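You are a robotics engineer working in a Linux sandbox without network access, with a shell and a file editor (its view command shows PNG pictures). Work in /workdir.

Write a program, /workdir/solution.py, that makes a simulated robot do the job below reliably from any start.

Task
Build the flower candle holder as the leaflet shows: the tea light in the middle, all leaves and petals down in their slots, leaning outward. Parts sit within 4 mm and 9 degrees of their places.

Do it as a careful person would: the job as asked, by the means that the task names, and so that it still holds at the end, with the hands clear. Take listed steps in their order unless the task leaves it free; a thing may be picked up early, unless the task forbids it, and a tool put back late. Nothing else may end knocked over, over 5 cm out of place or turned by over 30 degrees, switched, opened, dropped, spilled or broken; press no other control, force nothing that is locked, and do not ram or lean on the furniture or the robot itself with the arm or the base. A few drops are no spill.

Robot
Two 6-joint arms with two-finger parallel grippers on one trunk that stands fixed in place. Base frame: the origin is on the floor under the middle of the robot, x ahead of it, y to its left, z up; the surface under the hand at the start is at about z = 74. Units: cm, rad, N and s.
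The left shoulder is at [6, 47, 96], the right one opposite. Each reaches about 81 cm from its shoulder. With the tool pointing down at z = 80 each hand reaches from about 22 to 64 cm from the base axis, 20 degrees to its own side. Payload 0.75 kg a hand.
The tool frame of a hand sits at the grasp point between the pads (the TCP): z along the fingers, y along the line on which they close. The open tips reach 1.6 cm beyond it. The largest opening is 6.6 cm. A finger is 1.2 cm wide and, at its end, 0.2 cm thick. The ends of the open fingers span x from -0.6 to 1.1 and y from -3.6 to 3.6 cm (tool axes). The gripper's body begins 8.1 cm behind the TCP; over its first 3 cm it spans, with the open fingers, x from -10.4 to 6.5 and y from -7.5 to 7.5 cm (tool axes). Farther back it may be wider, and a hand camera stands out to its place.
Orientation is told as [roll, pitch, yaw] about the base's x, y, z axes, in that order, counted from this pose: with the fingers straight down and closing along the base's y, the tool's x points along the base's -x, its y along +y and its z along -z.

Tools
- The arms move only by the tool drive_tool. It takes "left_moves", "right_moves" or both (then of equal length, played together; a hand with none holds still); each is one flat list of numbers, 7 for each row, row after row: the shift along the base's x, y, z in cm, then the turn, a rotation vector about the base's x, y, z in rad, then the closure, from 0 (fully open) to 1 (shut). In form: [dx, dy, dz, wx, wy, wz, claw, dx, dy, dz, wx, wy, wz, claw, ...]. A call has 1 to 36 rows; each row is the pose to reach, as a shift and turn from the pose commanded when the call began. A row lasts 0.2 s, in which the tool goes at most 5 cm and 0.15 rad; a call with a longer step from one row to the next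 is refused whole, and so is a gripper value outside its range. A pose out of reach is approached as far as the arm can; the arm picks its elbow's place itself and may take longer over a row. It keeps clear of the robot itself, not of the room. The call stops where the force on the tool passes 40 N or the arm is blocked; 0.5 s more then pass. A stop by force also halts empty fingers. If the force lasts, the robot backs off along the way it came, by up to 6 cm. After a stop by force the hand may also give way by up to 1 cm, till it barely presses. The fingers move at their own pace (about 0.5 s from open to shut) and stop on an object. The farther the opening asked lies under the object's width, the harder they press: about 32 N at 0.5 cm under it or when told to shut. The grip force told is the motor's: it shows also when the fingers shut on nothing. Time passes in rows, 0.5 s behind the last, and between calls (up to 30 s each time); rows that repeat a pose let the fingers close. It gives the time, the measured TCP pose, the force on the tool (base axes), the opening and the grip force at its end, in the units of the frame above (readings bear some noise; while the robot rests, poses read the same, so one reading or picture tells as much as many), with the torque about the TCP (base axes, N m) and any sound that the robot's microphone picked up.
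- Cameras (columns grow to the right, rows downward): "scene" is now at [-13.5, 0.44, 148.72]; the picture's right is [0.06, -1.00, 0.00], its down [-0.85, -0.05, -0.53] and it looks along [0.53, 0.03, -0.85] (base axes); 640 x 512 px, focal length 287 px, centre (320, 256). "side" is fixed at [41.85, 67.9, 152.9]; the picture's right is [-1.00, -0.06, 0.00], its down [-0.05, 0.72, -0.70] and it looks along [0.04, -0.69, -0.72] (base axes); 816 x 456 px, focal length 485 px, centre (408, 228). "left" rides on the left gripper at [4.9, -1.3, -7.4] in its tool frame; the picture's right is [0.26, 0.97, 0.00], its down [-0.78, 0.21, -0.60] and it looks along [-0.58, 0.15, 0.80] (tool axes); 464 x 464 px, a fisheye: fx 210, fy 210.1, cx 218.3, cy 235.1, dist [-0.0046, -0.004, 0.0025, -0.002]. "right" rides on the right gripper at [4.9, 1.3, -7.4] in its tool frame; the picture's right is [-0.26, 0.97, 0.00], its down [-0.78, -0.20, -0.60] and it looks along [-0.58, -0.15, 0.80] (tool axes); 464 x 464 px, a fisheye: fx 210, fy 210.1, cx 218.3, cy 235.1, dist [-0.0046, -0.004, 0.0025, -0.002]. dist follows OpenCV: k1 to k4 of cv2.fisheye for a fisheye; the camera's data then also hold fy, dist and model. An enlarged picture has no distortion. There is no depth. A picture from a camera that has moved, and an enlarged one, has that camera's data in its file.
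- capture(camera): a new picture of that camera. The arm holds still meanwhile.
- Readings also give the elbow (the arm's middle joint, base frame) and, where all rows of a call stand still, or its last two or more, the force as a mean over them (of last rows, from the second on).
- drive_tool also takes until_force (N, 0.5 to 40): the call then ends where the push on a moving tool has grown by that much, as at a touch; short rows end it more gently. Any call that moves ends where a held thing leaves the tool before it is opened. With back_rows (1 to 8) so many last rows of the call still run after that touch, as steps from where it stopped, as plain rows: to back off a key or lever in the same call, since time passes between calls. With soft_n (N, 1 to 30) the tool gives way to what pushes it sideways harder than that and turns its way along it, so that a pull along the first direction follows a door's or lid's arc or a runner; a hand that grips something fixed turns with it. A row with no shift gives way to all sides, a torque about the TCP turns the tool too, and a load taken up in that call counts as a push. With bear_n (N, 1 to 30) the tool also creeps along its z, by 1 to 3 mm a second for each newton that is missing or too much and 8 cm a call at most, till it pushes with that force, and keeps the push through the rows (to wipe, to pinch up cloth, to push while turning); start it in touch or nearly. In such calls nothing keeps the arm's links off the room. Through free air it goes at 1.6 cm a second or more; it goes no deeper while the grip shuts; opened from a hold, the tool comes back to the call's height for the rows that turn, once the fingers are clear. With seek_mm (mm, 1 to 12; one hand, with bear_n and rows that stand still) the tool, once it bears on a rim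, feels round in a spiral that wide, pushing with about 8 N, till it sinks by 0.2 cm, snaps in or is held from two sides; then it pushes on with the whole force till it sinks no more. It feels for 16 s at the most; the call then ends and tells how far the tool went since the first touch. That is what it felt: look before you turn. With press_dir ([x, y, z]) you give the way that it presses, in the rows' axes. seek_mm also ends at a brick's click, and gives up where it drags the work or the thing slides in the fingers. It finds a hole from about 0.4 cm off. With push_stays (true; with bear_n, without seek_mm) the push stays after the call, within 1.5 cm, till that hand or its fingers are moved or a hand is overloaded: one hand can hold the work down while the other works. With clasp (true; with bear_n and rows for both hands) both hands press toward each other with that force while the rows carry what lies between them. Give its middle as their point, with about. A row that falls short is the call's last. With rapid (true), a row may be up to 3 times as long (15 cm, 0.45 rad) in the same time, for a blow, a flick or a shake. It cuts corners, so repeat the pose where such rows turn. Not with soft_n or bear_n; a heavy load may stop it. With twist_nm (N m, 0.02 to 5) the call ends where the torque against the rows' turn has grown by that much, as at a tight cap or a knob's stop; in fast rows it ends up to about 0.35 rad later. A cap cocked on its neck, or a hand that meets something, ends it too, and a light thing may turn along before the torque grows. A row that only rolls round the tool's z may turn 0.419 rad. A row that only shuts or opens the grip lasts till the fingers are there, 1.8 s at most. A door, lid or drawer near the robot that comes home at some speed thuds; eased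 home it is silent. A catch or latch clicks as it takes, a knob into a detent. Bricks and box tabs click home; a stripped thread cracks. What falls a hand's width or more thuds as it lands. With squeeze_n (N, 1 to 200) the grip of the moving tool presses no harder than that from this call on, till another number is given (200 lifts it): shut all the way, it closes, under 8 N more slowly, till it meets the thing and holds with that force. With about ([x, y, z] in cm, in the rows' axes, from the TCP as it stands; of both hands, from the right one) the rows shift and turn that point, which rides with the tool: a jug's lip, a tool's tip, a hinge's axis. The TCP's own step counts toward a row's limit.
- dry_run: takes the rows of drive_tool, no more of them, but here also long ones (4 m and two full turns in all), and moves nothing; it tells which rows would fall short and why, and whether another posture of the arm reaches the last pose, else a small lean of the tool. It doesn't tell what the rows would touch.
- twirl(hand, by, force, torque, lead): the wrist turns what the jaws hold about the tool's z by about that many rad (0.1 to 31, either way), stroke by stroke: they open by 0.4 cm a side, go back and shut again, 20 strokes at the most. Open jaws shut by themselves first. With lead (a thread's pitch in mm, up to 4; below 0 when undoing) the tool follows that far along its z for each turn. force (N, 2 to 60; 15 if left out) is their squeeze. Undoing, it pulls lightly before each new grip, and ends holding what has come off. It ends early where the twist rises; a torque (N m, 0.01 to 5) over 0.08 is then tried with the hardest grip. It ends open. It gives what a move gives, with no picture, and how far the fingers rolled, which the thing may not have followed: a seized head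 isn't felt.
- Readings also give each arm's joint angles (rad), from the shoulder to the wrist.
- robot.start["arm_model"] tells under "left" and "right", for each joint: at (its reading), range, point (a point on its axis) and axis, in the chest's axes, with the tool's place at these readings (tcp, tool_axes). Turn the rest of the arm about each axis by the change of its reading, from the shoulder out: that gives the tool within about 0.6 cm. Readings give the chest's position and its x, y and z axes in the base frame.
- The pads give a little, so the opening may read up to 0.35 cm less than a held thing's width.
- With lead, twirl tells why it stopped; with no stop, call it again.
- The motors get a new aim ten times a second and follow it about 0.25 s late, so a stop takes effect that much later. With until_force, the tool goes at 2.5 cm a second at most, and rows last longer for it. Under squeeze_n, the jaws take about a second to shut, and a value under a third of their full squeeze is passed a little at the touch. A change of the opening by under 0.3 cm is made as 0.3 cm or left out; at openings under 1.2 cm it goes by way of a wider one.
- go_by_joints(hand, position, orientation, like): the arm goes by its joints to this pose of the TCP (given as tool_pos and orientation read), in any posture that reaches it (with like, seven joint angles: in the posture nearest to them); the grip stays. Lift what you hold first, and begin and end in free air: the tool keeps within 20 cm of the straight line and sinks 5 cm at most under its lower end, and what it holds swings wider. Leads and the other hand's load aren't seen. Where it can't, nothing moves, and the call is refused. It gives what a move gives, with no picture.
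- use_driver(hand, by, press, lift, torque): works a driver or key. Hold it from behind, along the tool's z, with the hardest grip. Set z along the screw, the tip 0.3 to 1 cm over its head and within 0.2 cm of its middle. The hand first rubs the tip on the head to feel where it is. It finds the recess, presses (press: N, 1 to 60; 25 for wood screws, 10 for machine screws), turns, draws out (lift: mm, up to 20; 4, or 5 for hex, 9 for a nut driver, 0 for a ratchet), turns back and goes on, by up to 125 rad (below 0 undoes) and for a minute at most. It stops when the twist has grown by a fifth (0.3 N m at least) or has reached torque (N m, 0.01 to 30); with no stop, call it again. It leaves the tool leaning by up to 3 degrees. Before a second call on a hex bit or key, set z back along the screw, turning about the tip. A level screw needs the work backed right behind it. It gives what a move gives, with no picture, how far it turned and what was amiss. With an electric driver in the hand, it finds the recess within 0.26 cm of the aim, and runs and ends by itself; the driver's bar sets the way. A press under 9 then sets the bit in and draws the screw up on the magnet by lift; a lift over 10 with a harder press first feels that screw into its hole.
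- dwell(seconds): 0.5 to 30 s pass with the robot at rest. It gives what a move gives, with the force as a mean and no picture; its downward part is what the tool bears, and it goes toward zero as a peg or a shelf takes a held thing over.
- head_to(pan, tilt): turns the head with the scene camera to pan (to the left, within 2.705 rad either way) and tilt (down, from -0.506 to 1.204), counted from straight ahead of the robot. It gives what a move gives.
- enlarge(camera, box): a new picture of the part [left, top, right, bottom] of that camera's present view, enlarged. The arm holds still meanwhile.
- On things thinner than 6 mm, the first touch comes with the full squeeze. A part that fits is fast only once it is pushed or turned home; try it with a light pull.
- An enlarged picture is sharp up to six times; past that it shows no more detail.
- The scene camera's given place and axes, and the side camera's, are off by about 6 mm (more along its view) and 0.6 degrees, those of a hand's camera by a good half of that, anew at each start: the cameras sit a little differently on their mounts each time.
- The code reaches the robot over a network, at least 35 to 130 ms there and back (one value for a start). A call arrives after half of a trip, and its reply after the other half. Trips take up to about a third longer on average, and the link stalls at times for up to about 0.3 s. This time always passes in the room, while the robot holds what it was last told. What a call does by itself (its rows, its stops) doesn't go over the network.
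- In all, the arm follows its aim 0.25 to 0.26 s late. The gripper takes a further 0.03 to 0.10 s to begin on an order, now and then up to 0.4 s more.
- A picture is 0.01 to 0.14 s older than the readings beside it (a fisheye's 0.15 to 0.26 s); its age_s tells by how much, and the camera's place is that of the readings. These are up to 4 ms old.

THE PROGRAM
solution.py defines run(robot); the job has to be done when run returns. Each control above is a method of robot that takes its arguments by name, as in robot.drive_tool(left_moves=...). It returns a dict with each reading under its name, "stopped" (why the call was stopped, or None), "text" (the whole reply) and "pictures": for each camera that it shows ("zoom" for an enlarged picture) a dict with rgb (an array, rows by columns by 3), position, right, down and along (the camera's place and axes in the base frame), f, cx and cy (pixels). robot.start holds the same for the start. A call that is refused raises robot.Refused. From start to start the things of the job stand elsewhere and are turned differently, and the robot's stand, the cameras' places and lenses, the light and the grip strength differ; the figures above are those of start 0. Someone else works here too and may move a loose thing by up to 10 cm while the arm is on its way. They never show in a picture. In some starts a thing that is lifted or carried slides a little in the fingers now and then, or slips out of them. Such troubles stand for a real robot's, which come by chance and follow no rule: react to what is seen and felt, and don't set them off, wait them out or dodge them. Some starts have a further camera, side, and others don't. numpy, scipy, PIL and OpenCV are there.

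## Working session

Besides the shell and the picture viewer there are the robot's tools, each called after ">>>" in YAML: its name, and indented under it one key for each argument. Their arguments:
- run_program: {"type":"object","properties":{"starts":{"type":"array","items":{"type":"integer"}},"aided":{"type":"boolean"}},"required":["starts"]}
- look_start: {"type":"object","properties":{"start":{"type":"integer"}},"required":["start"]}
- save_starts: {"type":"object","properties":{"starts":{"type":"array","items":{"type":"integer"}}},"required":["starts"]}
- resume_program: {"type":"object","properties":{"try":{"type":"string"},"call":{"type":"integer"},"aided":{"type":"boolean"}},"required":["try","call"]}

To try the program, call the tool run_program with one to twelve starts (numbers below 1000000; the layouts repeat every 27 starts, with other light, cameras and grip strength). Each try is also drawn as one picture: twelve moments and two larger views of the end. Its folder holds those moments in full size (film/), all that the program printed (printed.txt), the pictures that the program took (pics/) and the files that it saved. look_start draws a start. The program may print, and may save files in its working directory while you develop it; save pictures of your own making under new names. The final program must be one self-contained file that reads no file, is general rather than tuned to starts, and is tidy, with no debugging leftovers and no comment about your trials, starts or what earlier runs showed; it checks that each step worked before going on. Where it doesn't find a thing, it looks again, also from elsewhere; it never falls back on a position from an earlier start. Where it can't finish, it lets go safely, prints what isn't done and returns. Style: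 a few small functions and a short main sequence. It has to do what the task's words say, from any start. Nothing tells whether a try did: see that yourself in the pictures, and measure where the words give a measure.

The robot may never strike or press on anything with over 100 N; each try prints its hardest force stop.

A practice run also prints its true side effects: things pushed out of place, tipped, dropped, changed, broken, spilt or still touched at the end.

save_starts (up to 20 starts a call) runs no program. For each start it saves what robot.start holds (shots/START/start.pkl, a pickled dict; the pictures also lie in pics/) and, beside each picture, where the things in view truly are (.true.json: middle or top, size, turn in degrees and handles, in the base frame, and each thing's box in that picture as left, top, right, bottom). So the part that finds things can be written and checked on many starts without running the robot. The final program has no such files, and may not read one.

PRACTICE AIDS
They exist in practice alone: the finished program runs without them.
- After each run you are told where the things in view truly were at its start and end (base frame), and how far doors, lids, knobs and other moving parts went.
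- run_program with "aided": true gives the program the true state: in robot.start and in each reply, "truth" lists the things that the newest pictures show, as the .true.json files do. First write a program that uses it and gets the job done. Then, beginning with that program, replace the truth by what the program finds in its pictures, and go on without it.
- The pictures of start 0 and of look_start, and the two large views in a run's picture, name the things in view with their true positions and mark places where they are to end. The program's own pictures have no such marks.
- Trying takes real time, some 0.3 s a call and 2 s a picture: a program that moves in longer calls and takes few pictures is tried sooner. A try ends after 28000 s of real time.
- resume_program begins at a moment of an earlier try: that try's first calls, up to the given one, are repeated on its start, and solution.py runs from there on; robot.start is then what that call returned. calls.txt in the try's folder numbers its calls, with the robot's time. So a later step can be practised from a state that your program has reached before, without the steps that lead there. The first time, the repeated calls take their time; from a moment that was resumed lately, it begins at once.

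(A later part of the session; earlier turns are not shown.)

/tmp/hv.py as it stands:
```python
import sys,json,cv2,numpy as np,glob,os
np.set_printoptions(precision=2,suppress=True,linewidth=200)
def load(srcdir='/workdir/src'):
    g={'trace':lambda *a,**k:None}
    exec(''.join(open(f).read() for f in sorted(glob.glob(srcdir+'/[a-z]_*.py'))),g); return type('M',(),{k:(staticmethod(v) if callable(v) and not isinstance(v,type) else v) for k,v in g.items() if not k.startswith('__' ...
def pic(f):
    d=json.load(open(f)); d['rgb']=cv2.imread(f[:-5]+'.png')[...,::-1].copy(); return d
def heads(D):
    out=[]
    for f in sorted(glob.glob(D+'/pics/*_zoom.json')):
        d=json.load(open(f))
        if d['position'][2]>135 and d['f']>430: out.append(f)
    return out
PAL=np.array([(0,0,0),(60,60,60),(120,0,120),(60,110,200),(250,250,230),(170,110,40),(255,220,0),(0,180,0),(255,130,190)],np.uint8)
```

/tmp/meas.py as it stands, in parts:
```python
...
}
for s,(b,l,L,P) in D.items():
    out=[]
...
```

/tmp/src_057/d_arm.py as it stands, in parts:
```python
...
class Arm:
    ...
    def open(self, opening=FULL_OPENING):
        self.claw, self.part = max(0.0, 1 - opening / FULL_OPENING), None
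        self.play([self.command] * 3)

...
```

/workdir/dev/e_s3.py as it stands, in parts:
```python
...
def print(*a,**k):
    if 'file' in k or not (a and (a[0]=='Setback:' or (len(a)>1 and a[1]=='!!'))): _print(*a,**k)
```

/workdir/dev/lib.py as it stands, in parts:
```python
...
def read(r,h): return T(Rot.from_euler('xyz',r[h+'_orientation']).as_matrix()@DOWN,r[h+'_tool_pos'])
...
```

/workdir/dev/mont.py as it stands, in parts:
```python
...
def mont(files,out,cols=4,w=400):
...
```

View /tmp/m4.png

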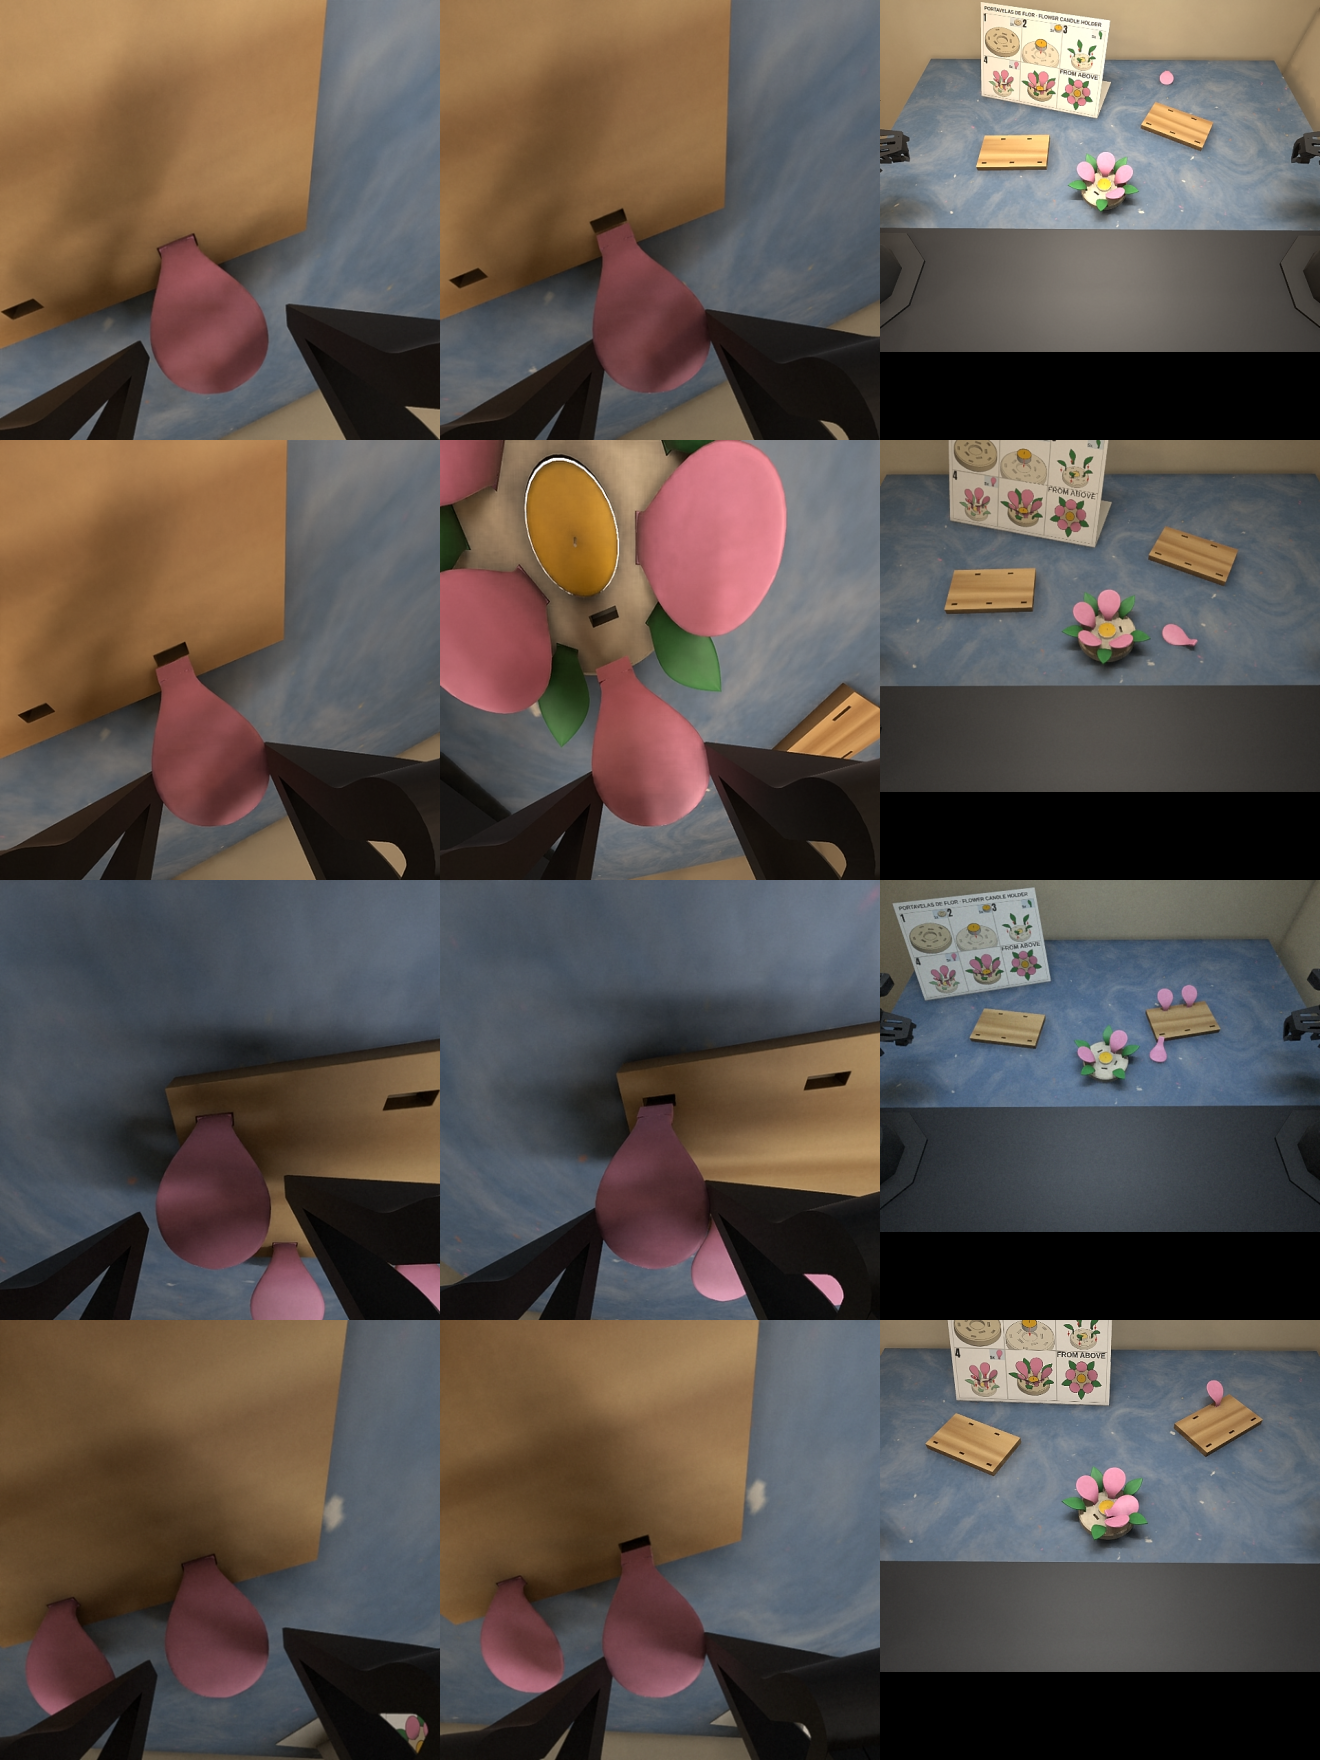

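```bash
cd /workdir; grep -l "left the tool" runs/0[34]*/printed.txt runs/05[0-3]*/printed.txt 2>/dev/null | sed 's/.printed.txt//; s/runs.//' | tr '\n' ' '; echo; grep -h "Setback" runs/046*/printed.txt runs/048*/printed.txt runs/045*/printed.txt runs/047*/printed.txt | cut -c1-70 | sort | uniq -c; cat > /tmp/t10.py <<'E'
import pickle,glob,numpy as np,sys
np.set_printoptions(precision=2,suppress=True,linewidth=200)
rows=[]
for D in sorted(glob.glob('/workdir/runs/04[5-8]_*')):
    try: P=pickle.load(open(D+'/log.pkl','rb'))
    except Exception as e: continue
    log,notes=P['log'],P['notes']; plan=None; part=None
    for n in notes:
        if n['tag']=='=====': part=n['part']
        if n['tag']=='plan': plan=n
        if n['tag']=='shut' and plan:
            h=plan['hand']; W=[]; stop=''
            for l in log[n['n']-1:]:
                if l['call']!='drive_tool' or h+'_moves' not in l['args']: continue
                if l['args'][h+'_moves'][-1]<0.99: break
                W.append(l['reply'][h+'_width'])
                if l['reply'].get('stopped'): stop=l['reply']['stopped'][:70]; break
            rows.append((D[-12:],part,round(float(plan['roll'])),W,stop))
print(len(rows))
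for part in('leaf','petal'):
    for lo,hi in((0,3),(4,11),(12,20)):
        R=[r for r in rows if r[1]==part and lo<=abs(r[2])<=hi and len(r[3])>5]
        if R:
            d=np.array([r[3][5]-r[3][0] for r in R]); print(part,'roll',lo,hi,len(R),'width',np.percentile([r[3][0] for r in R],[0,50,100]),'change',np.percentile(d,[0,5,50,100]))
for r in rows:
    if r[4] or (len(r[3])>1 and min(r[3])<r[3][0]-.12): print(r)
E
python /tmp/t10.py
```

```text
031_start2 031_start3 032_start12 038_start17 038_start22 040_start17 042_start15 042_start16 047_start17 051_start216 051_start220 053_start226 053_start230 053_start231 053_start232 
     26 Setback: injected slip
     16 Setback: left arm cannot reach [28.9 43.1 75. ]
      1 Setback: left arm cannot reach [31.8 18.6 75.1]
      1 Setback: left arm cannot reach [35.7 19.  75.4]
      1 Setback: left arm cannot reach [35.7 27.  75.4]
     17 Setback: left arm cannot reach [35.7 31.  75.4]
     23 Setback: left arm cannot reach [37.8 42.6 75.1]
      1 Setback: left arm cannot reach [46.9 43.1 75. ]
      1 Setback: left arm stopped: stopped in row 10 (left hand): the held thi
      1 Setback: left arm stopped: stopped in row 4 (left hand): the force on 
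      1 Setback: left arm stopped: stopped in row 6 (left hand): the force on 
      2 Setback: left arm stopped: stopped in row 7 (left hand): the force on 
      1 Setback: left arm stopped: stopped in row 9 (left hand): the held thin
     21 Setback: no leaf is in view
      1 Setback: no petal at [62. 40.]
      1 Setback: right arm cannot reach [ 61.5 -14.   80.9]
      1 Setback: the fingers have missed the leaf
      5 Setback: the leaf does not come to lie right
      1 Setback: the leaf has shifted in the fingers
      3 Setback: the leaf is not where it was
      2 Setback: the petal is not where it was
      1 Setback: the petal is out of reach
      4 Setback: the tea light is not where it was
378
leaf roll 0 3 137 width [2.77 2.8  2.89] change [-0.03  0.    0.    0.  ]
leaf roll 4 11 2 width [2.82 2.83 2.83] change [-0.02 -0.02 -0.01  0.  ]
petal roll 0 3 124 width [4.76 4.81 4.87] change [-0.03  0.    0.    0.  ]
petal roll 4 11 5 width [4.71 4.76 4.84] change [-0.01 -0.01  0.    0.  ]
petal roll 12 20 1 width [4.67 4.67 4.67] change [-0.03 -0.03 -0.03 -0.03]
('/047_start17', 'tea light*', -21, [3.69, 0.0], 'stopped in row 9 (left hand): the held thing left the tool; the comman')
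('/047_start17', 'tea light*', -21, [3.69, 0.0], 'stopped in row 10 (left hand): the held thing left the tool; the comma')
('s/047_start3', 'petal', 7, [4.76, 4.76, 4.76, 4.76, 4.76, 4.76, 4.76, 4.76, 4.7, 4.7, 4.67, 4.67, 4.64, 4.61, 4.61], '')
```

```bash
cd /workdir; cat > /tmp/t11.py <<'E'
import pickle,glob,numpy as np,sys
np.set_printoptions(precision=1,suppress=True,linewidth=200)
for D in '031_start2 031_start3 032_start12 038_start17 038_start22 040_start17 042_start15 042_start16 051_start216 051_start220 053_start226 053_start230 053_start231 053_start232'.split():
    try: P=pickle.load(open(f'/workdir/runs/{D}/log.pkl','rb'))
    except Exception as e: print(D,e); continue
    log,notes=P['log'],P['notes']
    for l in log:
        s=l['reply'].get('stopped')
        if s and 'left the tool' in s:
            h='left' if 'left hand' in s else 'right'
            pre=[n for n in notes if n['n']<l['n']]
            part=[n.get('part') for n in pre if n['tag']=='====='][-1:]; tags=[n['tag'].strip() for n in pre[-4:]]
            W=[(x['reply'][h+'_width']) for x in log[max(0,l['n']-9):l['n']] if x['call']=='drive_tool']
            print(D,l['n'],l['reply']['clock'],part,tags,W,np.array(l['reply'][h+'_tool_pos']),s[:18])
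E
python /tmp/t11.py | cut -c1-230
```

```text
031_start2 431 584.8 ['petal'] ['lift', 'held', 'held', 'base'] [4.83, 4.83, 4.83, 4.83, 4.83, 4.83, 0.0] [32.  -5.  84.3] stopped in row 8 (
031_start2 527 740.3 ['petal'] ['grip', 'shut', 'lift', 'held'] [6.6, 4.83, 4.83, 4.83, 4.83, 0.0] [43.2 -8.  89.7] stopped in row 13 
031_start3 101 156.6 ['leaf'] ['grip', 'shut', 'lift', 'held'] [4.78, 2.81, 2.81, 2.81, 2.81, 0.0] [32.   6.8 90. ] stopped in row 25 
032_start12 480 767.4 ['petal'] ['grip', 'shut', 'lift', 'held'] [6.61, 4.87, 4.87, 4.87, 4.87, 0.0] [ 49.7 -16.3  89.9] stopped in row 5 (
032_start12 607 984.2 ['petal*'] ['loose', 'loose', 'grip', 'shut'] [6.55, 6.55, 6.58, 4.82, 0.0] [ 49.2 -12.9  79.7] stopped in row 8 (
038_start17 33 52.6 ['tea light*'] ['loose', 'grip', 'shut', 'out'] [5.5, 5.5, 3.69, 3.69, 3.69, 0.0] [37.9 39.4 89.4] stopped in row 11 
038_start22 61 112.4 ['tea light*'] ['base', 'drag', 'base', 'survey'] [3.7, 3.7, 3.7, 3.7, 3.7, 0.0] [35.7  4.  89.7] stopped in row 18 
038_start22 437 633.1 ['petal'] ['grip', 'shut', 'lift', 'held'] [6.59, 4.83, 4.83, 4.83, 4.83, 0.0] [ 56.3 -22.1  90.1] stopped in row 10 
038_start22 1558 2736.9 ['petal*'] ['grip', 'shut', 'out', 'lay'] [6.59, 6.59, 6.59, 4.81, 4.81, 0.0] [ 46.8 -39.7  89.9] stopped in row 6 (
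038_start22 1728 3051.8 ['petal*'] ['loose', 'grip', 'shut', 'out'] [6.59, 6.59, 6.59, 4.81, 0.0] [ 40.3 -27.5  80.5] stopped in row 10 
040_start17 35 111.8 ['tea light*'] ['loose', 'grip', 'shut', 'out'] [5.43, 5.41, 5.42, 3.52, 0.0] [49.7 25.9 79.2] stopped in row 5 (
040_start17 225 457.7 ['tea light*'] ['base', 'survey', 'TROUBLE', 'survey'] [3.69, 3.69, 3.69, 0.0] [39.7 33.5 89.5] stopped in row 9 (
042_start15 192 310.1 ['tea light*'] ['loose', 'grip', 'shut', 'out'] [5.48, 5.48, 5.48, 5.48, 3.66, 0.0] [30.7 24.6 80.3] stopped in row 7 (
042_start16 70 114.5 ['tea light*'] ['loose', 'grip', 'shut', 'out'] [5.46, 5.46, 5.46, 5.46, 3.67, 0.0] [32.4 45.5 78.3] stopped in row 4 (
051_start216 632 1023.4 ['petal*'] ['down', 'down', 'down', 'down'] [4.62, 4.62, 4.62, 4.62, 4.62, 4.62, 4.62, 4.56, 0.48] [31.  24.  76.2] stopped in row 5 (
051_start220 74 119.3 ['tea light*'] ['track', 'held', 'OFFSET', 'miss'] [3.69, 3.69, 3.69, 0.0] [33.8 -0.7 80. ] stopped in row 6 (
053_start226 443 681.6 ['petal'] ['grip', 'shut', 'lift', 'held'] [6.6, 4.84, 4.84, 4.84, 4.84, 4.84, 0.0] [32.5 -4.8 87.9] stopped in row 5 (
053_start230 444 676.8 ['petal'] ['OFFSET', 'track', 'held', 'OFFSET'] [4.79, 4.75, 4.75, 0.0] [25.3  3.3 82.5] stopped in row 7 (
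053_start231 646 1066.4 ['petal'] ['shut', 'lift', 'held', 'jam'] [6.6, 6.6, 4.84, 4.84, 4.84, 0.0] [ 63.2 -27.9  84.8] stopped in row 31 
053_start232 442 630.6 ['petal*'] ['loose', 'grip', 'shut', 'out'] [6.59, 6.59, 6.59, 6.59, 4.77, 0.0] [ 52.  -19.5  80.7] stopped in row 8 (
053_start232 511 774.7 ['petal*'] ['loose', 'grip', 'shut', 'out'] [6.59, 6.59, 4.78, 4.78, 4.78, 0.0] [38.7 -1.  90.2] stopped in row 25 
```

>>> run_program:
  starts: [5001,5002,5003,5004,5005,5006,5007,5008,5009,5010,5011,5012]
  aided: false

```text
start 5001: the program ran to its end; ended at 775 s after 542 calls; force stops 0; side effects: none; picture: runs/061_start5001/film.png
truly, at the start (base frame, cm): flower base middle [46.9, 0.6, 75.2], turned -102.0 degrees; yellow tea light middle [47.4, 13.0, 74.7], turned -81.0 degrees; clay leaf middle [48.3, 36.8, 77.0], turned -104.0 degrees; clay leaf middle [46.4, 29.0, 77.0], turned -104.0 degrees; clay leaf middle [44.5, 21.2, 77.0], turned -104.0 degrees; clay leaf middle [56.1, 30.8, 77.0], turned -104.0 degrees; clay leaf middle [54.2, 23.0, 77.0], turned -104.0 degrees; clay petal middle [55.3, -19.7, 77.8], turned -90.0 degrees; clay petal middle [55.2, -27.7, 77.9], turned -90.0 degrees; clay petal middle [55.2, -35.7, 77.8], turned -90.0 degrees; clay petal middle [64.3, -23.8, 77.8], turned -90.0 degrees; clay petal middle [64.2, -31.8, 77.8], turned -90.0 degrees; leaf stand middle [48.6, 28.5, 74.9], turned -104.0 degrees; petal stand middle [57.6, -27.7, 74.9], turned -90.0 degrees
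truly, at the end (base frame, cm): flower base middle [33.8, -0.7, 75.2], turned -104.0 degrees; yellow tea light middle [33.9, -0.7, 76.4], turned -105.0 degrees; clay leaf middle [26.9, 1.0, 77.6], turned 76.0 degrees; clay leaf middle [33.3, 6.4, 77.6], turned 4.0 degrees; clay leaf middle [40.5, 2.0, 77.6], turned -68.0 degrees; clay leaf middle [38.5, -6.2, 77.6], turned -140.0 degrees; clay leaf middle [30.1, -6.8, 77.6], turned 148.0 degrees; clay petal middle [36.6, 3.8, 78.5], turned -32.0 degrees; clay petal middle [38.9, -2.0, 78.4], turned -104.0 degrees; clay petal middle [34.2, -5.9, 78.5], turned -176.0 degrees; clay petal middle [29.0, -2.7, 78.5], turned 112.0 degrees; clay petal middle [30.4, 3.3, 78.5], turned 40.0 degrees; leaf stand middle [48.6, 28.6, 74.9], turned -103.0 degrees; petal stand middle [57.7, -27.7, 74.9], turned -91.0 degrees

start 5002: the program ran to its end; ended at 796 s after 540 calls; force stops 0; side effects: none; picture: runs/061_start5002/film.png
truly, at the start (base frame, cm): flower base middle [51.7, 0.3, 75.2], turned -75.0 degrees; yellow tea light middle [33.8, 7.4, 74.7], turned -91.0 degrees; clay leaf middle [52.3, 36.1, 77.0], turned -108.0 degrees; clay leaf middle [49.9, 28.4, 77.0], turned -108.0 degrees; clay leaf middle [47.4, 20.8, 77.0], turned -108.0 degrees; clay leaf middle [59.7, 29.5, 77.0], turned -108.0 degrees; clay leaf middle [57.2, 21.9, 77.0], turned -108.0 degrees; clay petal middle [41.0, -17.0, 77.8], turned -53.0 degrees; clay petal middle [45.9, -23.4, 77.9], turned -53.0 degrees; clay petal middle [50.8, -29.7, 77.8], turned -53.0 degrees; clay petal middle [50.6, -14.7, 77.8], turned -53.0 degrees; clay petal middle [55.5, -21.1, 77.8], turned -53.0 degrees; leaf stand middle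 [52.0, 27.8, 74.9], turned -108.0 degrees; petal stand middle [47.8, -21.9, 74.9], turned -53.0 degrees; leaflet middle [77.0, 28.4, 87.3], turned -89.0 degrees
truly, at the end (base frame, cm): flower base middle [33.7, 0.3, 75.2], turned -70.0 degrees; yellow tea light middle [33.7, 0.2, 76.4], turned -98.0 degrees; clay leaf middle [29.3, 5.9, 77.6], turned 38.0 degrees; clay leaf middle [37.8, 6.2, 77.6], turned -34.0 degrees; clay leaf middle [27.0, -2.2, 77.6], turned 110.0 degrees; clay leaf middle [40.6, -1.7, 77.6], turned -106.0 degrees; clay leaf middle [34.0, -6.9, 77.6], turned -178.0 degrees; clay petal middle [28.7, 1.7, 78.5], turned 74.0 degrees; clay petal middle [30.8, -4.1, 78.5], turned 146.0 degrees; clay petal middle [38.6, 2.1, 78.4], turned -70.0 degrees; clay petal middle [37.0, -3.8, 78.5], turned -142.0 degrees; clay petal middle [33.6, 5.5, 78.5], turned 2.0 degrees; leaf stand middle [52.3, 27.7, 74.9], turned -109.0 degrees; petal stand middle [48.1, -21.9, 74.9], turned -53.0 degrees
Setback: the base is not clearly seen

start 5003: the program ran to its end; ended at 789 s after 516 calls; force stops 0; side effects: none; picture: runs/061_start5003/film.png
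truly, at the start (base frame, cm): flower base middle [46.7, 0.4, 75.2], turned -74.0 degrees; yellow tea light middle [43.7, 12.3, 74.7], turned -91.0 degrees; clay leaf middle [45.6, 36.6, 77.0], turned -96.0 degrees; clay leaf middle [44.8, 28.7, 77.0], turned -96.0 degrees; clay leaf middle [44.0, 20.7, 77.0], turned -96.0 degrees; clay leaf middle [54.2, 31.7, 77.0], turned -96.0 degrees; clay leaf middle [53.4, 23.8, 77.0], turned -96.0 degrees; clay petal middle [49.8, -17.9, 77.8], turned -80.0 degrees; clay petal middle [51.1, -25.8, 77.9], turned -80.0 degrees; clay petal middle [52.5, -33.7, 77.8], turned -80.0 degrees; clay petal middle [59.3, -20.3, 77.8], turned -80.0 degrees; clay petal middle [60.7, -28.2, 77.8], turned -80.0 degrees; leaf stand middle [47.0, 28.4, 74.9], turned -96.0 degrees; petal stand middle [53.5, -25.4, 74.9], turned -80.0 degrees
truly, at the end (base frame, cm): flower base middle [33.7, -0.6, 75.2], turned -74.0 degrees; yellow tea light middle [33.8, -0.7, 76.4], turned -108.0 degrees; clay leaf middle [29.7, 5.3, 77.6], turned 34.0 degrees; clay leaf middle [40.5, -3.0, 77.6], turned -110.0 degrees; clay leaf middle [33.6, -7.8, 77.6], turned 178.0 degrees; clay leaf middle [38.1, 5.0, 77.6], turned -38.0 degrees; clay leaf middle [26.9, -2.7, 77.6], turned 106.0 degrees; clay petal middle [28.8, 1.1, 78.5], turned 70.0 degrees; clay petal middle [33.9, 4.6, 78.5], turned -2.0 degrees; clay petal middle [38.8, 0.8, 78.4], turned -74.0 degrees; clay petal middle [30.6, -4.8, 78.5], turned 142.0 degrees; clay petal middle [36.7, -5.0, 78.5], turned -146.0 degrees; leaf stand middle [47.1, 28.5, 74.9], turned -96.0 degrees; petal stand middle [53.6, -25.3, 74.9], turned -80.0 degrees

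start 5004: the program ran to its end; ended at 869 s after 602 calls; force stops 0; side effects: none; picture: runs/061_start5004/film.png
truly, at the start (base frame, cm): flower base middle [50.1, -2.8, 75.2], turned -73.0 degrees; yellow tea light middle [52.0, 9.4, 74.7], turned -111.0 degrees; clay leaf middle [39.1, 37.3, 77.0], turned -84.0 degrees; clay leaf middle [40.0, 29.3, 77.0], turned -84.0 degrees; clay leaf middle [40.9, 21.4, 77.0], turned -84.0 degrees; clay leaf middle [48.5, 34.3, 77.0], turned -84.0 degrees; clay leaf middle [49.4, 26.3, 77.0], turned -84.0 degrees; clay petal middle [62.3, -20.2, 77.8], turned -119.0 degrees; clay petal middle [58.5, -27.2, 77.9], turned -119.0 degrees; clay petal middle [54.6, -34.2, 77.8], turned -119.0 degrees; clay petal middle [68.3, -28.0, 77.8], turned -119.0 degrees; clay petal middle [64.4, -35.0, 77.8], turned -119.0 degrees; leaf stand middle [42.2, 29.6, 74.9], turned -84.0 degrees; petal stand middle [60.5, -28.3, 74.9], turned -119.0 degrees
truly, at the end (base frame, cm): flower base middle [33.5, 0.1, 75.2], turned -69.0 degrees; yellow tea light middle [33.6, 0.1, 76.4], turned -130.0 degrees; clay leaf middle [29.0, 5.7, 77.6], turned 39.0 degrees; clay leaf middle [33.9, -7.0, 77.6], turned -177.0 degrees; clay leaf middle [26.8, -2.5, 77.6], turned 111.0 degrees; clay leaf middle [37.4, 6.1, 77.6], turned -33.0 degrees; clay leaf middle [40.5, -1.7, 77.6], turned -105.0 degrees; clay petal middle [30.7, -4.3, 78.5], turned 147.0 degrees; clay petal middle [33.2, 5.4, 78.5], turned 3.0 degrees; clay petal middle [38.4, 2.0, 78.4], turned -69.0 degrees; clay petal middle [28.4, 1.4, 78.5], turned 75.0 degrees; clay petal middle [36.9, -3.9, 78.5], turned -141.0 degrees; leaf stand middle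 [42.3, 29.5, 74.9], turned -84.0 degrees; petal stand middle [59.8, -30.2, 74.9], turned -119.0 degrees
Setback: the petal has shifted in the fingers
Setback: the fingers have missed the petal

start 5005: the program ran to its end; ended at 791 s after 521 calls; force stops 0; side effects: none; picture: runs/061_start5005/film.png
truly, at the start (base frame, cm): flower base middle [47.2, -1.7, 75.2], turned -55.0 degrees; yellow tea light middle [46.3, 13.7, 74.7], turned -117.0 degrees; clay leaf middle [47.3, 38.4, 77.0], turned -116.0 degrees; clay leaf middle [43.8, 31.2, 77.0], turned -116.0 degrees; clay leaf middle [40.3, 24.0, 77.0], turned -116.0 degrees; clay leaf middle [53.7, 30.9, 77.0], turned -116.0 degrees; clay leaf middle [50.2, 23.7, 77.0], turned -116.0 degrees; clay petal middle [33.8, -25.1, 77.8], turned -53.0 degrees; clay petal middle [38.6, -31.4, 77.9], turned -53.0 degrees; clay petal middle [43.5, -37.8, 77.8], turned -53.0 degrees; clay petal middle [43.4, -22.8, 77.8], turned -53.0 degrees; clay petal middle [48.2, -29.2, 77.8], turned -53.0 degrees; leaf stand middle [45.8, 30.3, 74.9], turned -116.0 degrees; leaflet middle [69.8, 32.6, 87.3], turned -88.0 degrees; petal stand middle [40.5, -30.0, 74.9], turned -53.0 degrees
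truly, at the end (base frame, cm): flower base middle [33.8, -0.8, 75.2], turned -59.0 degrees; yellow tea light middle [33.8, -0.8, 76.4], turned -143.0 degrees; clay leaf middle [27.6, -4.5, 77.6], turned 121.0 degrees; clay leaf middle [36.5, 5.9, 77.6], turned -22.0 degrees; clay leaf middle [28.3, 3.9, 77.6], turned 49.0 degrees; clay leaf middle [40.9, -1.3, 77.6], turned -95.0 degrees; clay leaf middle [35.4, -7.7, 77.6], turned -167.0 degrees; clay petal middle [31.7, -5.6, 78.5], turned 157.0 degrees; clay petal middle [38.2, 2.0, 78.4], turned -59.0 degrees; clay petal middle [37.7, -4.2, 78.5], turned -131.0 degrees; clay petal middle [32.5, 4.3, 78.5], turned 13.0 degrees; clay petal middle [28.5, -0.3, 78.5], turned 85.0 degrees; petal stand middle [40.5, -29.9, 74.9], turned -53.0 degrees; leaf stand middle [45.8, 30.5, 74.9], turned -115.0 degrees; leaflet middle [69.8, 32.6, 87.3], turned -88.0 degrees
Setback: the petal has shifted in the fingers

start 5006: the program ran to its end; ended at 747 s after 516 calls; force stops 0; side effects: none; picture: runs/061_start5006/film.png
truly, at the start (base frame, cm): flower base middle [49.1, 0.1, 75.2], turned -84.0 degrees; yellow tea light middle [43.3, 11.4, 74.7], turned -96.0 degrees; clay leaf middle [42.3, 35.2, 77.0], turned -100.0 degrees; clay leaf middle [40.9, 27.4, 77.0], turned -100.0 degrees; clay leaf middle [39.5, 19.5, 77.0], turned -100.0 degrees; clay leaf middle [50.5, 29.8, 77.0], turned -100.0 degrees; clay leaf middle [49.1, 21.9, 77.0], turned -100.0 degrees; clay petal middle [51.0, -20.6, 77.8], turned -59.0 degrees; clay petal middle [55.0, -27.5, 77.9], turned -59.0 degrees; clay petal middle [59.1, -34.4, 77.8], turned -59.0 degrees; clay petal middle [60.8, -19.5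, 77.8], turned -59.0 degrees; clay petal middle [64.8, -26.4, 77.8], turned -59.0 degrees; leaf stand middle [43.1, 27.0, 74.9], turned -100.0 degrees; leaflet middle [69.1, 18.2, 87.3], turned -95.0 degrees
truly, at the end (base frame, cm): flower base middle [34.5, 0.6, 75.2], turned -80.0 degrees; yellow tea light middle [34.5, 0.6, 76.4], turned -108.0 degrees; clay leaf middle [31.1, 6.9, 77.6], turned 28.0 degrees; clay leaf middle [27.4, -0.7, 77.6], turned 100.0 degrees; clay leaf middle [33.4, -6.5, 77.6], turned 172.0 degrees; clay leaf middle [39.5, 5.7, 77.6], turned -44.0 degrees; clay leaf middle [40.9, -2.6, 77.6], turned -116.0 degrees; clay petal middle [29.8, 2.9, 78.5], turned 64.0 degrees; clay petal middle [35.2, 5.8, 78.5], turned -8.0 degrees; clay petal middle [39.6, 1.4, 78.4], turned -80.0 degrees; clay petal middle [36.9, -4.1, 78.5], turned -152.0 degrees; clay petal middle [30.8, -3.2, 78.5], turned 136.0 degrees; leaf stand middle [43.6, 26.9, 74.9], turned -100.0 degrees; petal stand middle [57.1, -26.2, 74.9], turned -60.0 degrees

start 5007: the program ran to its end; ended at 848 s after 546 calls; force stops 0; side effects: none; picture: runs/061_start5007/film.png
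truly, at the start (base frame, cm): flower base middle [46.5, -0.3, 75.2], turned -69.0 degrees; yellow tea light middle [45.9, 14.1, 74.7], turned -63.0 degrees; clay leaf middle [47.5, 37.1, 77.0], turned -89.0 degrees; clay leaf middle [47.7, 29.1, 77.0], turned -89.0 degrees; clay leaf middle [47.9, 21.1, 77.0], turned -89.0 degrees; clay leaf middle [56.6, 33.3, 77.0], turned -89.0 degrees; clay leaf middle [56.8, 25.3, 77.0], turned -89.0 degrees; clay petal middle [51.6, -18.7, 77.8], turned -64.0 degrees; clay petal middle [55.1, -25.9, 77.9], turned -64.0 degrees; clay petal middle [58.7, -33.0, 77.8], turned -64.0 degrees; clay petal middle [61.4, -18.3, 77.8], turned -64.0 degrees; clay petal middle [65.0, -25.5, 77.8], turned -64.0 degrees; leaf stand middle [49.9, 29.1, 74.9], turned -89.0 degrees; petal stand middle [57.3, -24.8, 74.9], turned -64.0 degrees
truly, at the end (base frame, cm): flower base middle [33.8, -0.2, 75.2], turned -67.0 degrees; yellow tea light middle [33.8, -0.2, 76.4], turned -82.0 degrees; clay leaf middle [29.1, 5.2, 77.6], turned 41.0 degrees; clay leaf middle [27.2, -3.0, 77.6], turned 113.0 degrees; clay leaf middle [34.4, -7.3, 77.6], turned -175.0 degrees; clay leaf middle [37.5, 6.0, 77.6], turned -31.0 degrees; clay leaf middle [40.8, -1.7, 77.6], turned -103.0 degrees; clay petal middle [38.6, 1.9, 78.4], turned -67.0 degrees; clay petal middle [31.1, -4.7, 78.5], turned 149.0 degrees; clay petal middle [33.3, 5.0, 78.5], turned 5.0 degrees; clay petal middle [28.7, 1.0, 78.5], turned 77.0 degrees; clay petal middle [37.2, -4.1, 78.5], turned -139.0 degrees; leaf stand middle [50.1, 29.1, 74.9], turned -88.0 degrees; petal stand middle [57.2, -24.9, 74.9], turned -63.0 degrees
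Setback: the petal has shifted in the fingers
Setback: the petal has shifted in the fingers

start 5008: the program ran to its end; ended at 820 s after 538 calls; force stops 0; side effects: none; picture: runs/061_start5008/film.png
truly, at the start (base frame, cm): flower base middle [47.2, 0.4, 75.2], turned -110.0 degrees; yellow tea light middle [32.7, -0.3, 74.7], turned -81.0 degrees; clay leaf middle [47.9, 38.3, 77.0], turned -106.0 degrees; clay leaf middle [45.7, 30.6, 77.0], turned -106.0 degrees; clay leaf middle [43.6, 22.9, 77.0], turned -106.0 degrees; clay leaf middle [55.5, 32.0, 77.0], turned -106.0 degrees; clay leaf middle [53.3, 24.3, 77.0], turned -106.0 degrees; clay petal middle [41.8, -21.8, 77.8], turned -56.0 degrees; clay petal middle [46.2, -28.4, 77.9], turned -56.0 degrees; clay petal middle [50.7, -35.0, 77.8], turned -56.0 degrees; clay petal middle [51.5, -20.1, 77.8], turned -56.0 degrees; clay petal middle [55.9, -26.7, 77.8], turned -56.0 degrees; leaf stand middle [47.9, 30.0, 74.9], turned -106.0 degrees; petal stand middle [48.2, -27.1, 74.9], turned -56.0 degrees; leaflet middle [76.5, 35.6, 87.3], turned -89.0 degrees
truly, at the end (base frame, cm): flower base middle [33.8, -1.6, 75.2], turned -110.0 degrees; yellow tea light middle [33.9, -1.6, 76.4], turned -87.0 degrees; clay leaf middle [34.1, 5.5, 77.6], turned -2.0 degrees; clay leaf middle [27.1, 0.8, 77.6], turned 70.0 degrees; clay leaf middle [40.7, 0.3, 77.6], turned -74.0 degrees; clay leaf middle [37.8, -7.6, 77.6], turned -146.0 degrees; clay leaf middle [29.4, -7.3, 77.6], turned 142.0 degrees; clay petal middle [28.8, -3.1, 78.5], turned 106.0 degrees; clay petal middle [30.9, 2.7, 78.5], turned 34.0 degrees; clay petal middle [38.7, -3.4, 78.4], turned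 -110.0 degrees; clay petal middle [33.6, -6.9, 78.5], turned 178.0 degrees; clay petal middle [37.1, 2.5, 78.5], turned -38.0 degrees; leaf stand middle [48.0, 30.0, 74.9], turned -105.0 degrees; petal stand middle [48.0, -27.2, 74.9], turned -56.0 degrees

start 5009: the program ran to its end; ended at 808 s after 539 calls; force stops 0; side effects: none; picture: runs/061_start5009/film.png
truly, at the start (base frame, cm): flower base middle [54.1, -0.1, 75.2], turned -80.0 degrees; yellow tea light middle [36.5, 6.2, 74.7], turned -53.0 degrees; clay leaf middle [41.7, 37.6, 77.0], turned -118.0 degrees; clay leaf middle [37.9, 30.6, 77.0], turned -118.0 degrees; clay leaf middle [34.1, 23.5, 77.0], turned -118.0 degrees; clay leaf middle [47.7, 29.8, 77.0], turned -118.0 degrees; clay leaf middle [43.9, 22.8, 77.0], turned -118.0 degrees; clay petal middle [36.6, -10.0, 77.8], turned -104.0 degrees; clay petal middle [34.6, -17.8, 77.9], turned -104.0 degrees; clay petal middle [32.6, -25.6, 77.8], turned -104.0 degrees; clay petal middle [44.3, -16.1, 77.8], turned -104.0 degrees; clay petal middle [42.4, -23.9, 77.8], turned -104.0 degrees; leaf stand middle [39.9, 29.5, 74.9], turned -118.0 degrees; petal stand middle [36.9, -18.4, 74.9], turned -104.0 degrees; leaflet middle [75.6, 21.4, 87.3], turned -85.0 degrees
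truly, at the end (base frame, cm): flower base middle [29.9, 1.6, 75.2], turned -77.0 degrees; yellow tea light middle [29.9, 1.5, 76.4], turned -66.0 degrees; clay leaf middle [26.2, 7.7, 77.6], turned 31.0 degrees; clay leaf middle [22.9, -0.1, 77.6], turned 103.0 degrees; clay leaf middle [29.3, -5.6, 77.6], turned 175.0 degrees; clay leaf middle [36.5, -1.2, 77.6], turned -113.0 degrees; clay leaf middle [34.5, 7.0, 77.6], turned -41.0 degrees; clay petal middle [25.0, 3.6, 78.5], turned 67.0 degrees; clay petal middle [30.3, 6.8, 78.5], turned -5.0 degrees; clay petal middle [35.0, 2.8, 78.4], turned -77.0 degrees; clay petal middle [26.4, -2.4, 78.5], turned 139.0 degrees; clay petal middle [32.6, -2.9, 78.5], turned -149.0 degrees; leaf stand middle [39.9, 29.7, 74.9], turned -118.0 degrees; petal stand middle [36.7, -18.3, 74.9], turned -104.0 degrees

start 5010: the program ran to its end; ended at 730 s after 502 calls; force stops 0; side effects: none; picture: runs/061_start5010/film.png
truly, at the start (base frame, cm): flower base middle [52.2, -4.8, 75.2], turned -56.0 degrees; yellow tea light middle [51.3, 9.5, 74.7], turned -76.0 degrees; clay leaf middle [51.8, 35.4, 77.0], turned -94.0 degrees; clay leaf middle [51.3, 27.4, 77.0], turned -94.0 degrees; clay leaf middle [50.8, 19.5, 77.0], turned -94.0 degrees; clay leaf middle [60.6, 30.8, 77.0], turned -94.0 degrees; clay leaf middle [60.0, 22.9, 77.0], turned -94.0 degrees; clay petal middle [49.6, -21.2, 77.8], turned -64.0 degrees; clay petal middle [53.1, -28.4, 77.9], turned -64.0 degrees; clay petal middle [56.6, -35.5, 77.8], turned -64.0 degrees; clay petal middle [59.4, -20.8, 77.8], turned -64.0 degrees; clay petal middle [62.9, -28.0, 77.8], turned -64.0 degrees; leaf stand middle [53.5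, 27.3, 74.9], turned -94.0 degrees; petal stand middle [55.2, -27.3, 74.9], turned -64.0 degrees
truly, at the end (base frame, cm): flower base middle [34.8, -0.3, 75.2], turned -53.0 degrees; yellow tea light middle [34.9, -0.3, 76.4], turned -92.0 degrees; clay leaf middle [28.9, 3.8, 77.6], turned 55.0 degrees; clay leaf middle [37.2, -7.1, 77.6], turned -161.0 degrees; clay leaf middle [29.1, -4.6, 77.6], turned 127.0 degrees; clay leaf middle [36.9, 6.6, 77.6], turned -17.0 degrees; clay leaf middle [42.0, -0.2, 77.6], turned -89.0 degrees; clay petal middle [39.2, -3.3, 78.5], turned -125.0 degrees; clay petal middle [33.1, 4.6, 78.5], turned 19.0 degrees; clay petal middle [39.0, 2.9, 78.4], turned -53.0 degrees; clay petal middle [33.3, -5.3, 78.5], turned 163.0 degrees; clay petal middle [29.6, -0.4, 78.5], turned 91.0 degrees; leaf stand middle [53.8, 27.1, 74.9], turned -94.0 degrees; petal stand middle [55.3, -27.4, 74.9], turned -63.0 degrees

start 5011: the program ran to its end; ended at 804 s after 542 calls; force stops 0; side effects: none; picture: runs/061_start5011/film.png
truly, at the start (base frame, cm): flower base middle [54.9, -0.7, 75.2], turned -87.0 degrees; yellow tea light middle [37.1, 10.9, 74.7], turned -79.0 degrees; clay leaf middle [48.0, 39.5, 77.0], turned -125.0 degrees; clay leaf middle [43.3, 33.0, 77.0], turned -125.0 degrees; clay leaf middle [38.7, 26.5, 77.0], turned -125.0 degrees; clay leaf middle [53.0, 31.1, 77.0], turned -125.0 degrees; clay leaf middle [48.4, 24.5, 77.0], turned -125.0 degrees; clay petal middle [43.0, -15.9, 77.8], turned -87.0 degrees; clay petal middle [43.3, -23.9, 77.9], turned -87.0 degrees; clay petal middle [43.7, -31.9, 77.8], turned -87.0 degrees; clay petal middle [52.1, -19.5, 77.8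], turned -87.0 degrees; clay petal middle [52.5, -27.5, 77.8], turned -87.0 degrees; petal stand middle [45.7, -23.8, 74.9], turned -87.0 degrees; leaf stand middle [45.2, 31.7, 74.9], turned -125.0 degrees
truly, at the end (base frame, cm): flower base middle [34.2, -1.4, 75.2], turned -90.0 degrees; yellow tea light middle [34.2, -1.4, 76.4], turned -94.0 degrees; clay leaf middle [32.0, -8.2, 77.6], turned 162.0 degrees; clay leaf middle [27.0, -1.4, 77.6], turned 90.0 degrees; clay leaf middle [32.0, 5.4, 77.6], turned 18.0 degrees; clay leaf middle [40.0, 2.9, 77.6], turned -54.0 degrees; clay leaf middle [40.0, -5.6, 77.6], turned -126.0 degrees; clay petal middle [30.0, 1.7, 78.5], turned 54.0 degrees; clay petal middle [35.8, 3.6, 78.5], turned -18.0 degrees; clay petal middle [30.0, -4.5, 78.5], turned 126.0 degrees; clay petal middle [35.9, -6.4, 78.5], turned -162.0 degrees; clay petal middle [39.5, -1.4, 78.4], turned -90.0 degrees; leaf stand middle [45.6, 31.4, 74.9], turned -126.0 degrees; petal stand middle [45.4, -23.8, 74.9], turned -88.0 degrees

start 5012: the program ran to its end; ended at 862 s after 601 calls; force stops 0; side effects: none; picture: runs/061_start5012/film.png
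truly, at the start (base frame, cm): flower base middle [53.2, 2.0, 75.2], turned -94.0 degrees; yellow tea light middle [39.7, 10.3, 74.7], turned -90.0 degrees; clay leaf middle [37.6, 36.5, 77.0], turned -95.0 degrees; clay leaf middle [36.8, 28.5, 77.0], turned -95.0 degrees; clay leaf middle [36.1, 20.6, 77.0], turned -95.0 degrees; clay leaf middle [46.2, 31.7, 77.0], turned -95.0 degrees; clay leaf middle [45.4, 23.7, 77.0], turned -95.0 degrees; clay petal middle [47.7, -17.1, 77.8], turned -129.0 degrees; clay petal middle [42.7, -23.3, 77.9], turned -129.0 degrees; clay petal middle [37.6, -29.5, 77.8], turned -129.0 degrees; clay petal middle [52.2, -25.8, 77.8], turned -129.0 degrees; clay petal middle [47.1, -32.0, 77.8], turned -129.0 degrees; leaf stand middle [39.1, 28.3, 74.9], turned -95.0 degrees; petal stand middle [44.5, -24.7, 74.9], turned -129.0 degrees; leaflet middle [66.9, 41.9, 87.3], turned -106.0 degrees
truly, at the end (base frame, cm): flower base middle [34.5, -0.9, 75.2], turned -90.0 degrees; yellow tea light middle [34.5, -0.9, 76.4], turned -63.0 degrees; clay leaf middle [32.4, 6.0, 77.6], turned 18.0 degrees; clay leaf middle [32.3, -7.7, 77.6], turned 162.0 degrees; clay leaf middle [40.3, 3.3, 77.6], turned -54.0 degrees; clay leaf middle [40.3, -5.1, 77.6], turned -126.0 degrees; clay leaf middle [27.4, -0.8, 77.6], turned 90.0 degrees; clay petal middle [30.3, 2.3, 78.5], turned 54.0 degrees; clay petal middle [36.2, 4.1, 78.5], turned -18.0 degrees; clay petal middle [39.8, -0.9, 78.4], turned -90.0 degrees; clay petal middle [36.1, -5.9, 78.5], turned -162.0 degrees; clay petal middle [30.3, -3.9, 78.5], turned 126.0 degrees; leaf stand middle [39.1, 28.2, 74.9], turned -96.0 degrees; petal stand middle [44.2, -24.6, 74.9],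 turned -129.0 degrees; leaflet middle [66.9, 41.9, 87.3], turned -106.0 degrees
```

```bash
cd /workdir; cat > /tmp/meas2.py <<'E'
s=open('/tmp/meas.py').read(); loop=s[s.index('for s,(b,l,L,P)'):]
import numpy as np
D={
5001:((33.8,-0.7,-104),(33.9,-0.7),[(26.9,1.0,76),(33.3,6.4,4),(40.5,2.0,-68),(38.5,-6.2,-140),(30.1,-6.8,148)],[(36.6,3.8,-32),(38.9,-2.0,-104),(34.2,-5.9,-176),(29.0,-2.7,112),(30.4,3.3,40)]),
5002:((33.7,0.3,-70),(33.7,0.2),[(29.3,5.9,38),(37.8,6.2,-34),(27.0,-2.2,110),(40.6,-1.7,-106),(34.0,-6.9,-178)],[(28.7,1.7,74),(30.8,-4.1,146),(38.6,2.1,-70),(37.0,-3.8,-142),(33.6,5.5,2)]),
5003:((33.7,-0.6,-74),(33.8,-0.7),[(29.7,5.3,34),(40.5,-3.0,-110),(33.6,-7.8,178),(38.1,5.0,-38),(26.9,-2.7,106)],[(28.8,1.1,70),(33.9,4.6,-2),(38.8,0.8,-74),(30.6,-4.8,142),(36.7,-5.0,-146)]),
5004:((33.5,0.1,-69),(33.6,0.1),[(29.0,5.7,39),(33.9,-7.0,-177),(26.8,-2.5,111),(37.4,6.1,-33),(40.5,-1.7,-105)],[(30.7,-4.3,147),(33.2,5.4,3),(38.4,2.0,-69),(28.4,1.4,75),(36.9,-3.9,-141)]),
5005:((33.8,-0.8,-59),(33.8,-0.8),[(27.6,-4.5,121),(36.5,5.9,-22),(28.3,3.9,49),(40.9,-1.3,-95),(35.4,-7.7,-167)],[(31.7,-5.6,157),(38.2,2.0,-59),(37.7,-4.2,-131),(32.5,4.3,13),(28.5,-0.3,85)]),
5006:((34.5,0.6,-80),(34.5,0.6),[(31.1,6.9,28),(27.4,-0.7,100),(33.4,-6.5,172),(39.5,5.7,-44),(40.9,-2.6,-116)],[(29.8,2.9,64),(35.2,5.8,-8),(39.6,1.4,-80),(36.9,-4.1,-152),(30.8,-3.2,136)]),
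5007:((33.8,-0.2,-67),(33.8,-0.2),[(29.1,5.2,41),(27.2,-3.0,113),(34.4,-7.3,-175),(37.5,6.0,-31),(40.8,-1.7,-103)],[(38.6,1.9,-67),(31.1,-4.7,149),(33.3,5.0,5),(28.7,1.0,77),(37.2,-4.1,-139)]),
5008:((33.8,-1.6,-110),(33.9,-1.6),[(34.1,5.5,-2),(27.1,0.8,70),(40.7,0.3,-74),(37.8,-7.6,-146),(29.4,-7.3,142)],[(28.8,-3.1,106),(30.9,2.7,34),(38.7,-3.4,-110),(33.6,-6.9,178),(37.1,2.5,-38)]),
5009:((29.9,1.6,-77),(29.9,1.5),[(26.2,7.7,31),(22.9,-0.1,103),(29.3,-5.6,175),(36.5,-1.2,-113),(34.5,7.0,-41)],[(25.0,3.6,67),(30.3,6.8,-5),(35.0,2.8,-77),(26.4,-2.4,139),(32.6,-2.9,-149)]),
5010:((34.8,-0.3,-53),(34.9,-0.3),[(28.9,3.8,55),(37.2,-7.1,-161),(29.1,-4.6,127),(36.9,6.6,-17),(42.0,-0.2,-89)],[(39.2,-3.3,-125),(33.1,4.6,19),(39.0,2.9,-53),(33.3,-5.3,163),(29.6,-0.4,91)]),
5011:((34.2,-1.4,-90),(34.2,-1.4),[(32.0,-8.2,162),(27.0,-1.4,90),(32.0,5.4,18),(40.0,2.9,-54),(40.0,-5.6,-126)],[(30.0,1.7,54),(35.8,3.6,-18),(30.0,-4.5,126),(35.9,-6.4,-162),(39.5,-1.4,-90)]),
5012:((34.5,-0.9,-90),(34.5,-0.9),[(32.4,6.0,18),(32.3,-7.7,162),(40.3,3.3,-54),(40.3,-5.1,-126),(27.4,-0.8,90)],[(30.3,2.3,54),(36.2,4.1,-18),(39.8,-0.9,-90),(36.1,-5.9,-162),(30.3,-3.9,126)]),
}
exec(loop)
E
python /tmp/meas2.py; cat > /tmp/t12.py <<'E'
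exec(open('/tmp/hv.py').read())
import sys; sys.path.insert(0,'/workdir/dev'); from mont import mont
mont([sorted(glob.glob(D+'/pics/*_zoom.png'))[-1] for D in sorted(glob.glob(f'/workdir/runs/{sys.argv[1]}_start*'))],'/tmp/m5.png',4,330)
E
python /tmp/t12.py 061; cmp solution.py /tmp/clean_057.py && echo same
```

```text
5001 light 1.0 mm | 5 slots, worst 1.0 mm 0 deg | 5 slots, worst 0.8 mm 0 deg
5002 light 1.0 mm | 5 slots, worst 1.0 mm 0 deg | 5 slots, worst 0.9 mm 0 deg
5003 light 1.4 mm | 5 slots, worst 1.6 mm 0 deg | 5 slots, worst 1.4 mm 0 deg
5004 light 1.0 mm | 5 slots, worst 1.0 mm 0 deg | 5 slots, worst 1.3 mm 0 deg
5005 light 0.0 mm | 5 slots, worst 1.5 mm 1 deg | 5 slots, worst 1.3 mm 0 deg
5006 light 0.0 mm | 5 slots, worst 1.0 mm 0 deg | 5 slots, worst 1.1 mm 0 deg
5007 light 0.0 mm | 5 slots, worst 1.1 mm 0 deg | 5 slots, worst 0.6 mm 0 deg
5008 light 1.0 mm | 5 slots, worst 0.8 mm 0 deg | 5 slots, worst 0.9 mm 0 deg
5009 light 1.0 mm | 5 slots, worst 1.0 mm 0 deg | 5 slots, worst 1.0 mm 0 deg
5010 light 1.0 mm | 5 slots, worst 0.8 mm 0 deg | 5 slots, worst 1.2 mm 0 deg
5011 light 0.0 mm | 5 slots, worst 0.9 mm 0 deg | 5 slots, worst 0.9 mm 0 deg
5012 light 0.0 mm | 5 slots, worst 1.4 mm 0 deg | 5 slots, worst 1.3 mm 0 deg
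same
```

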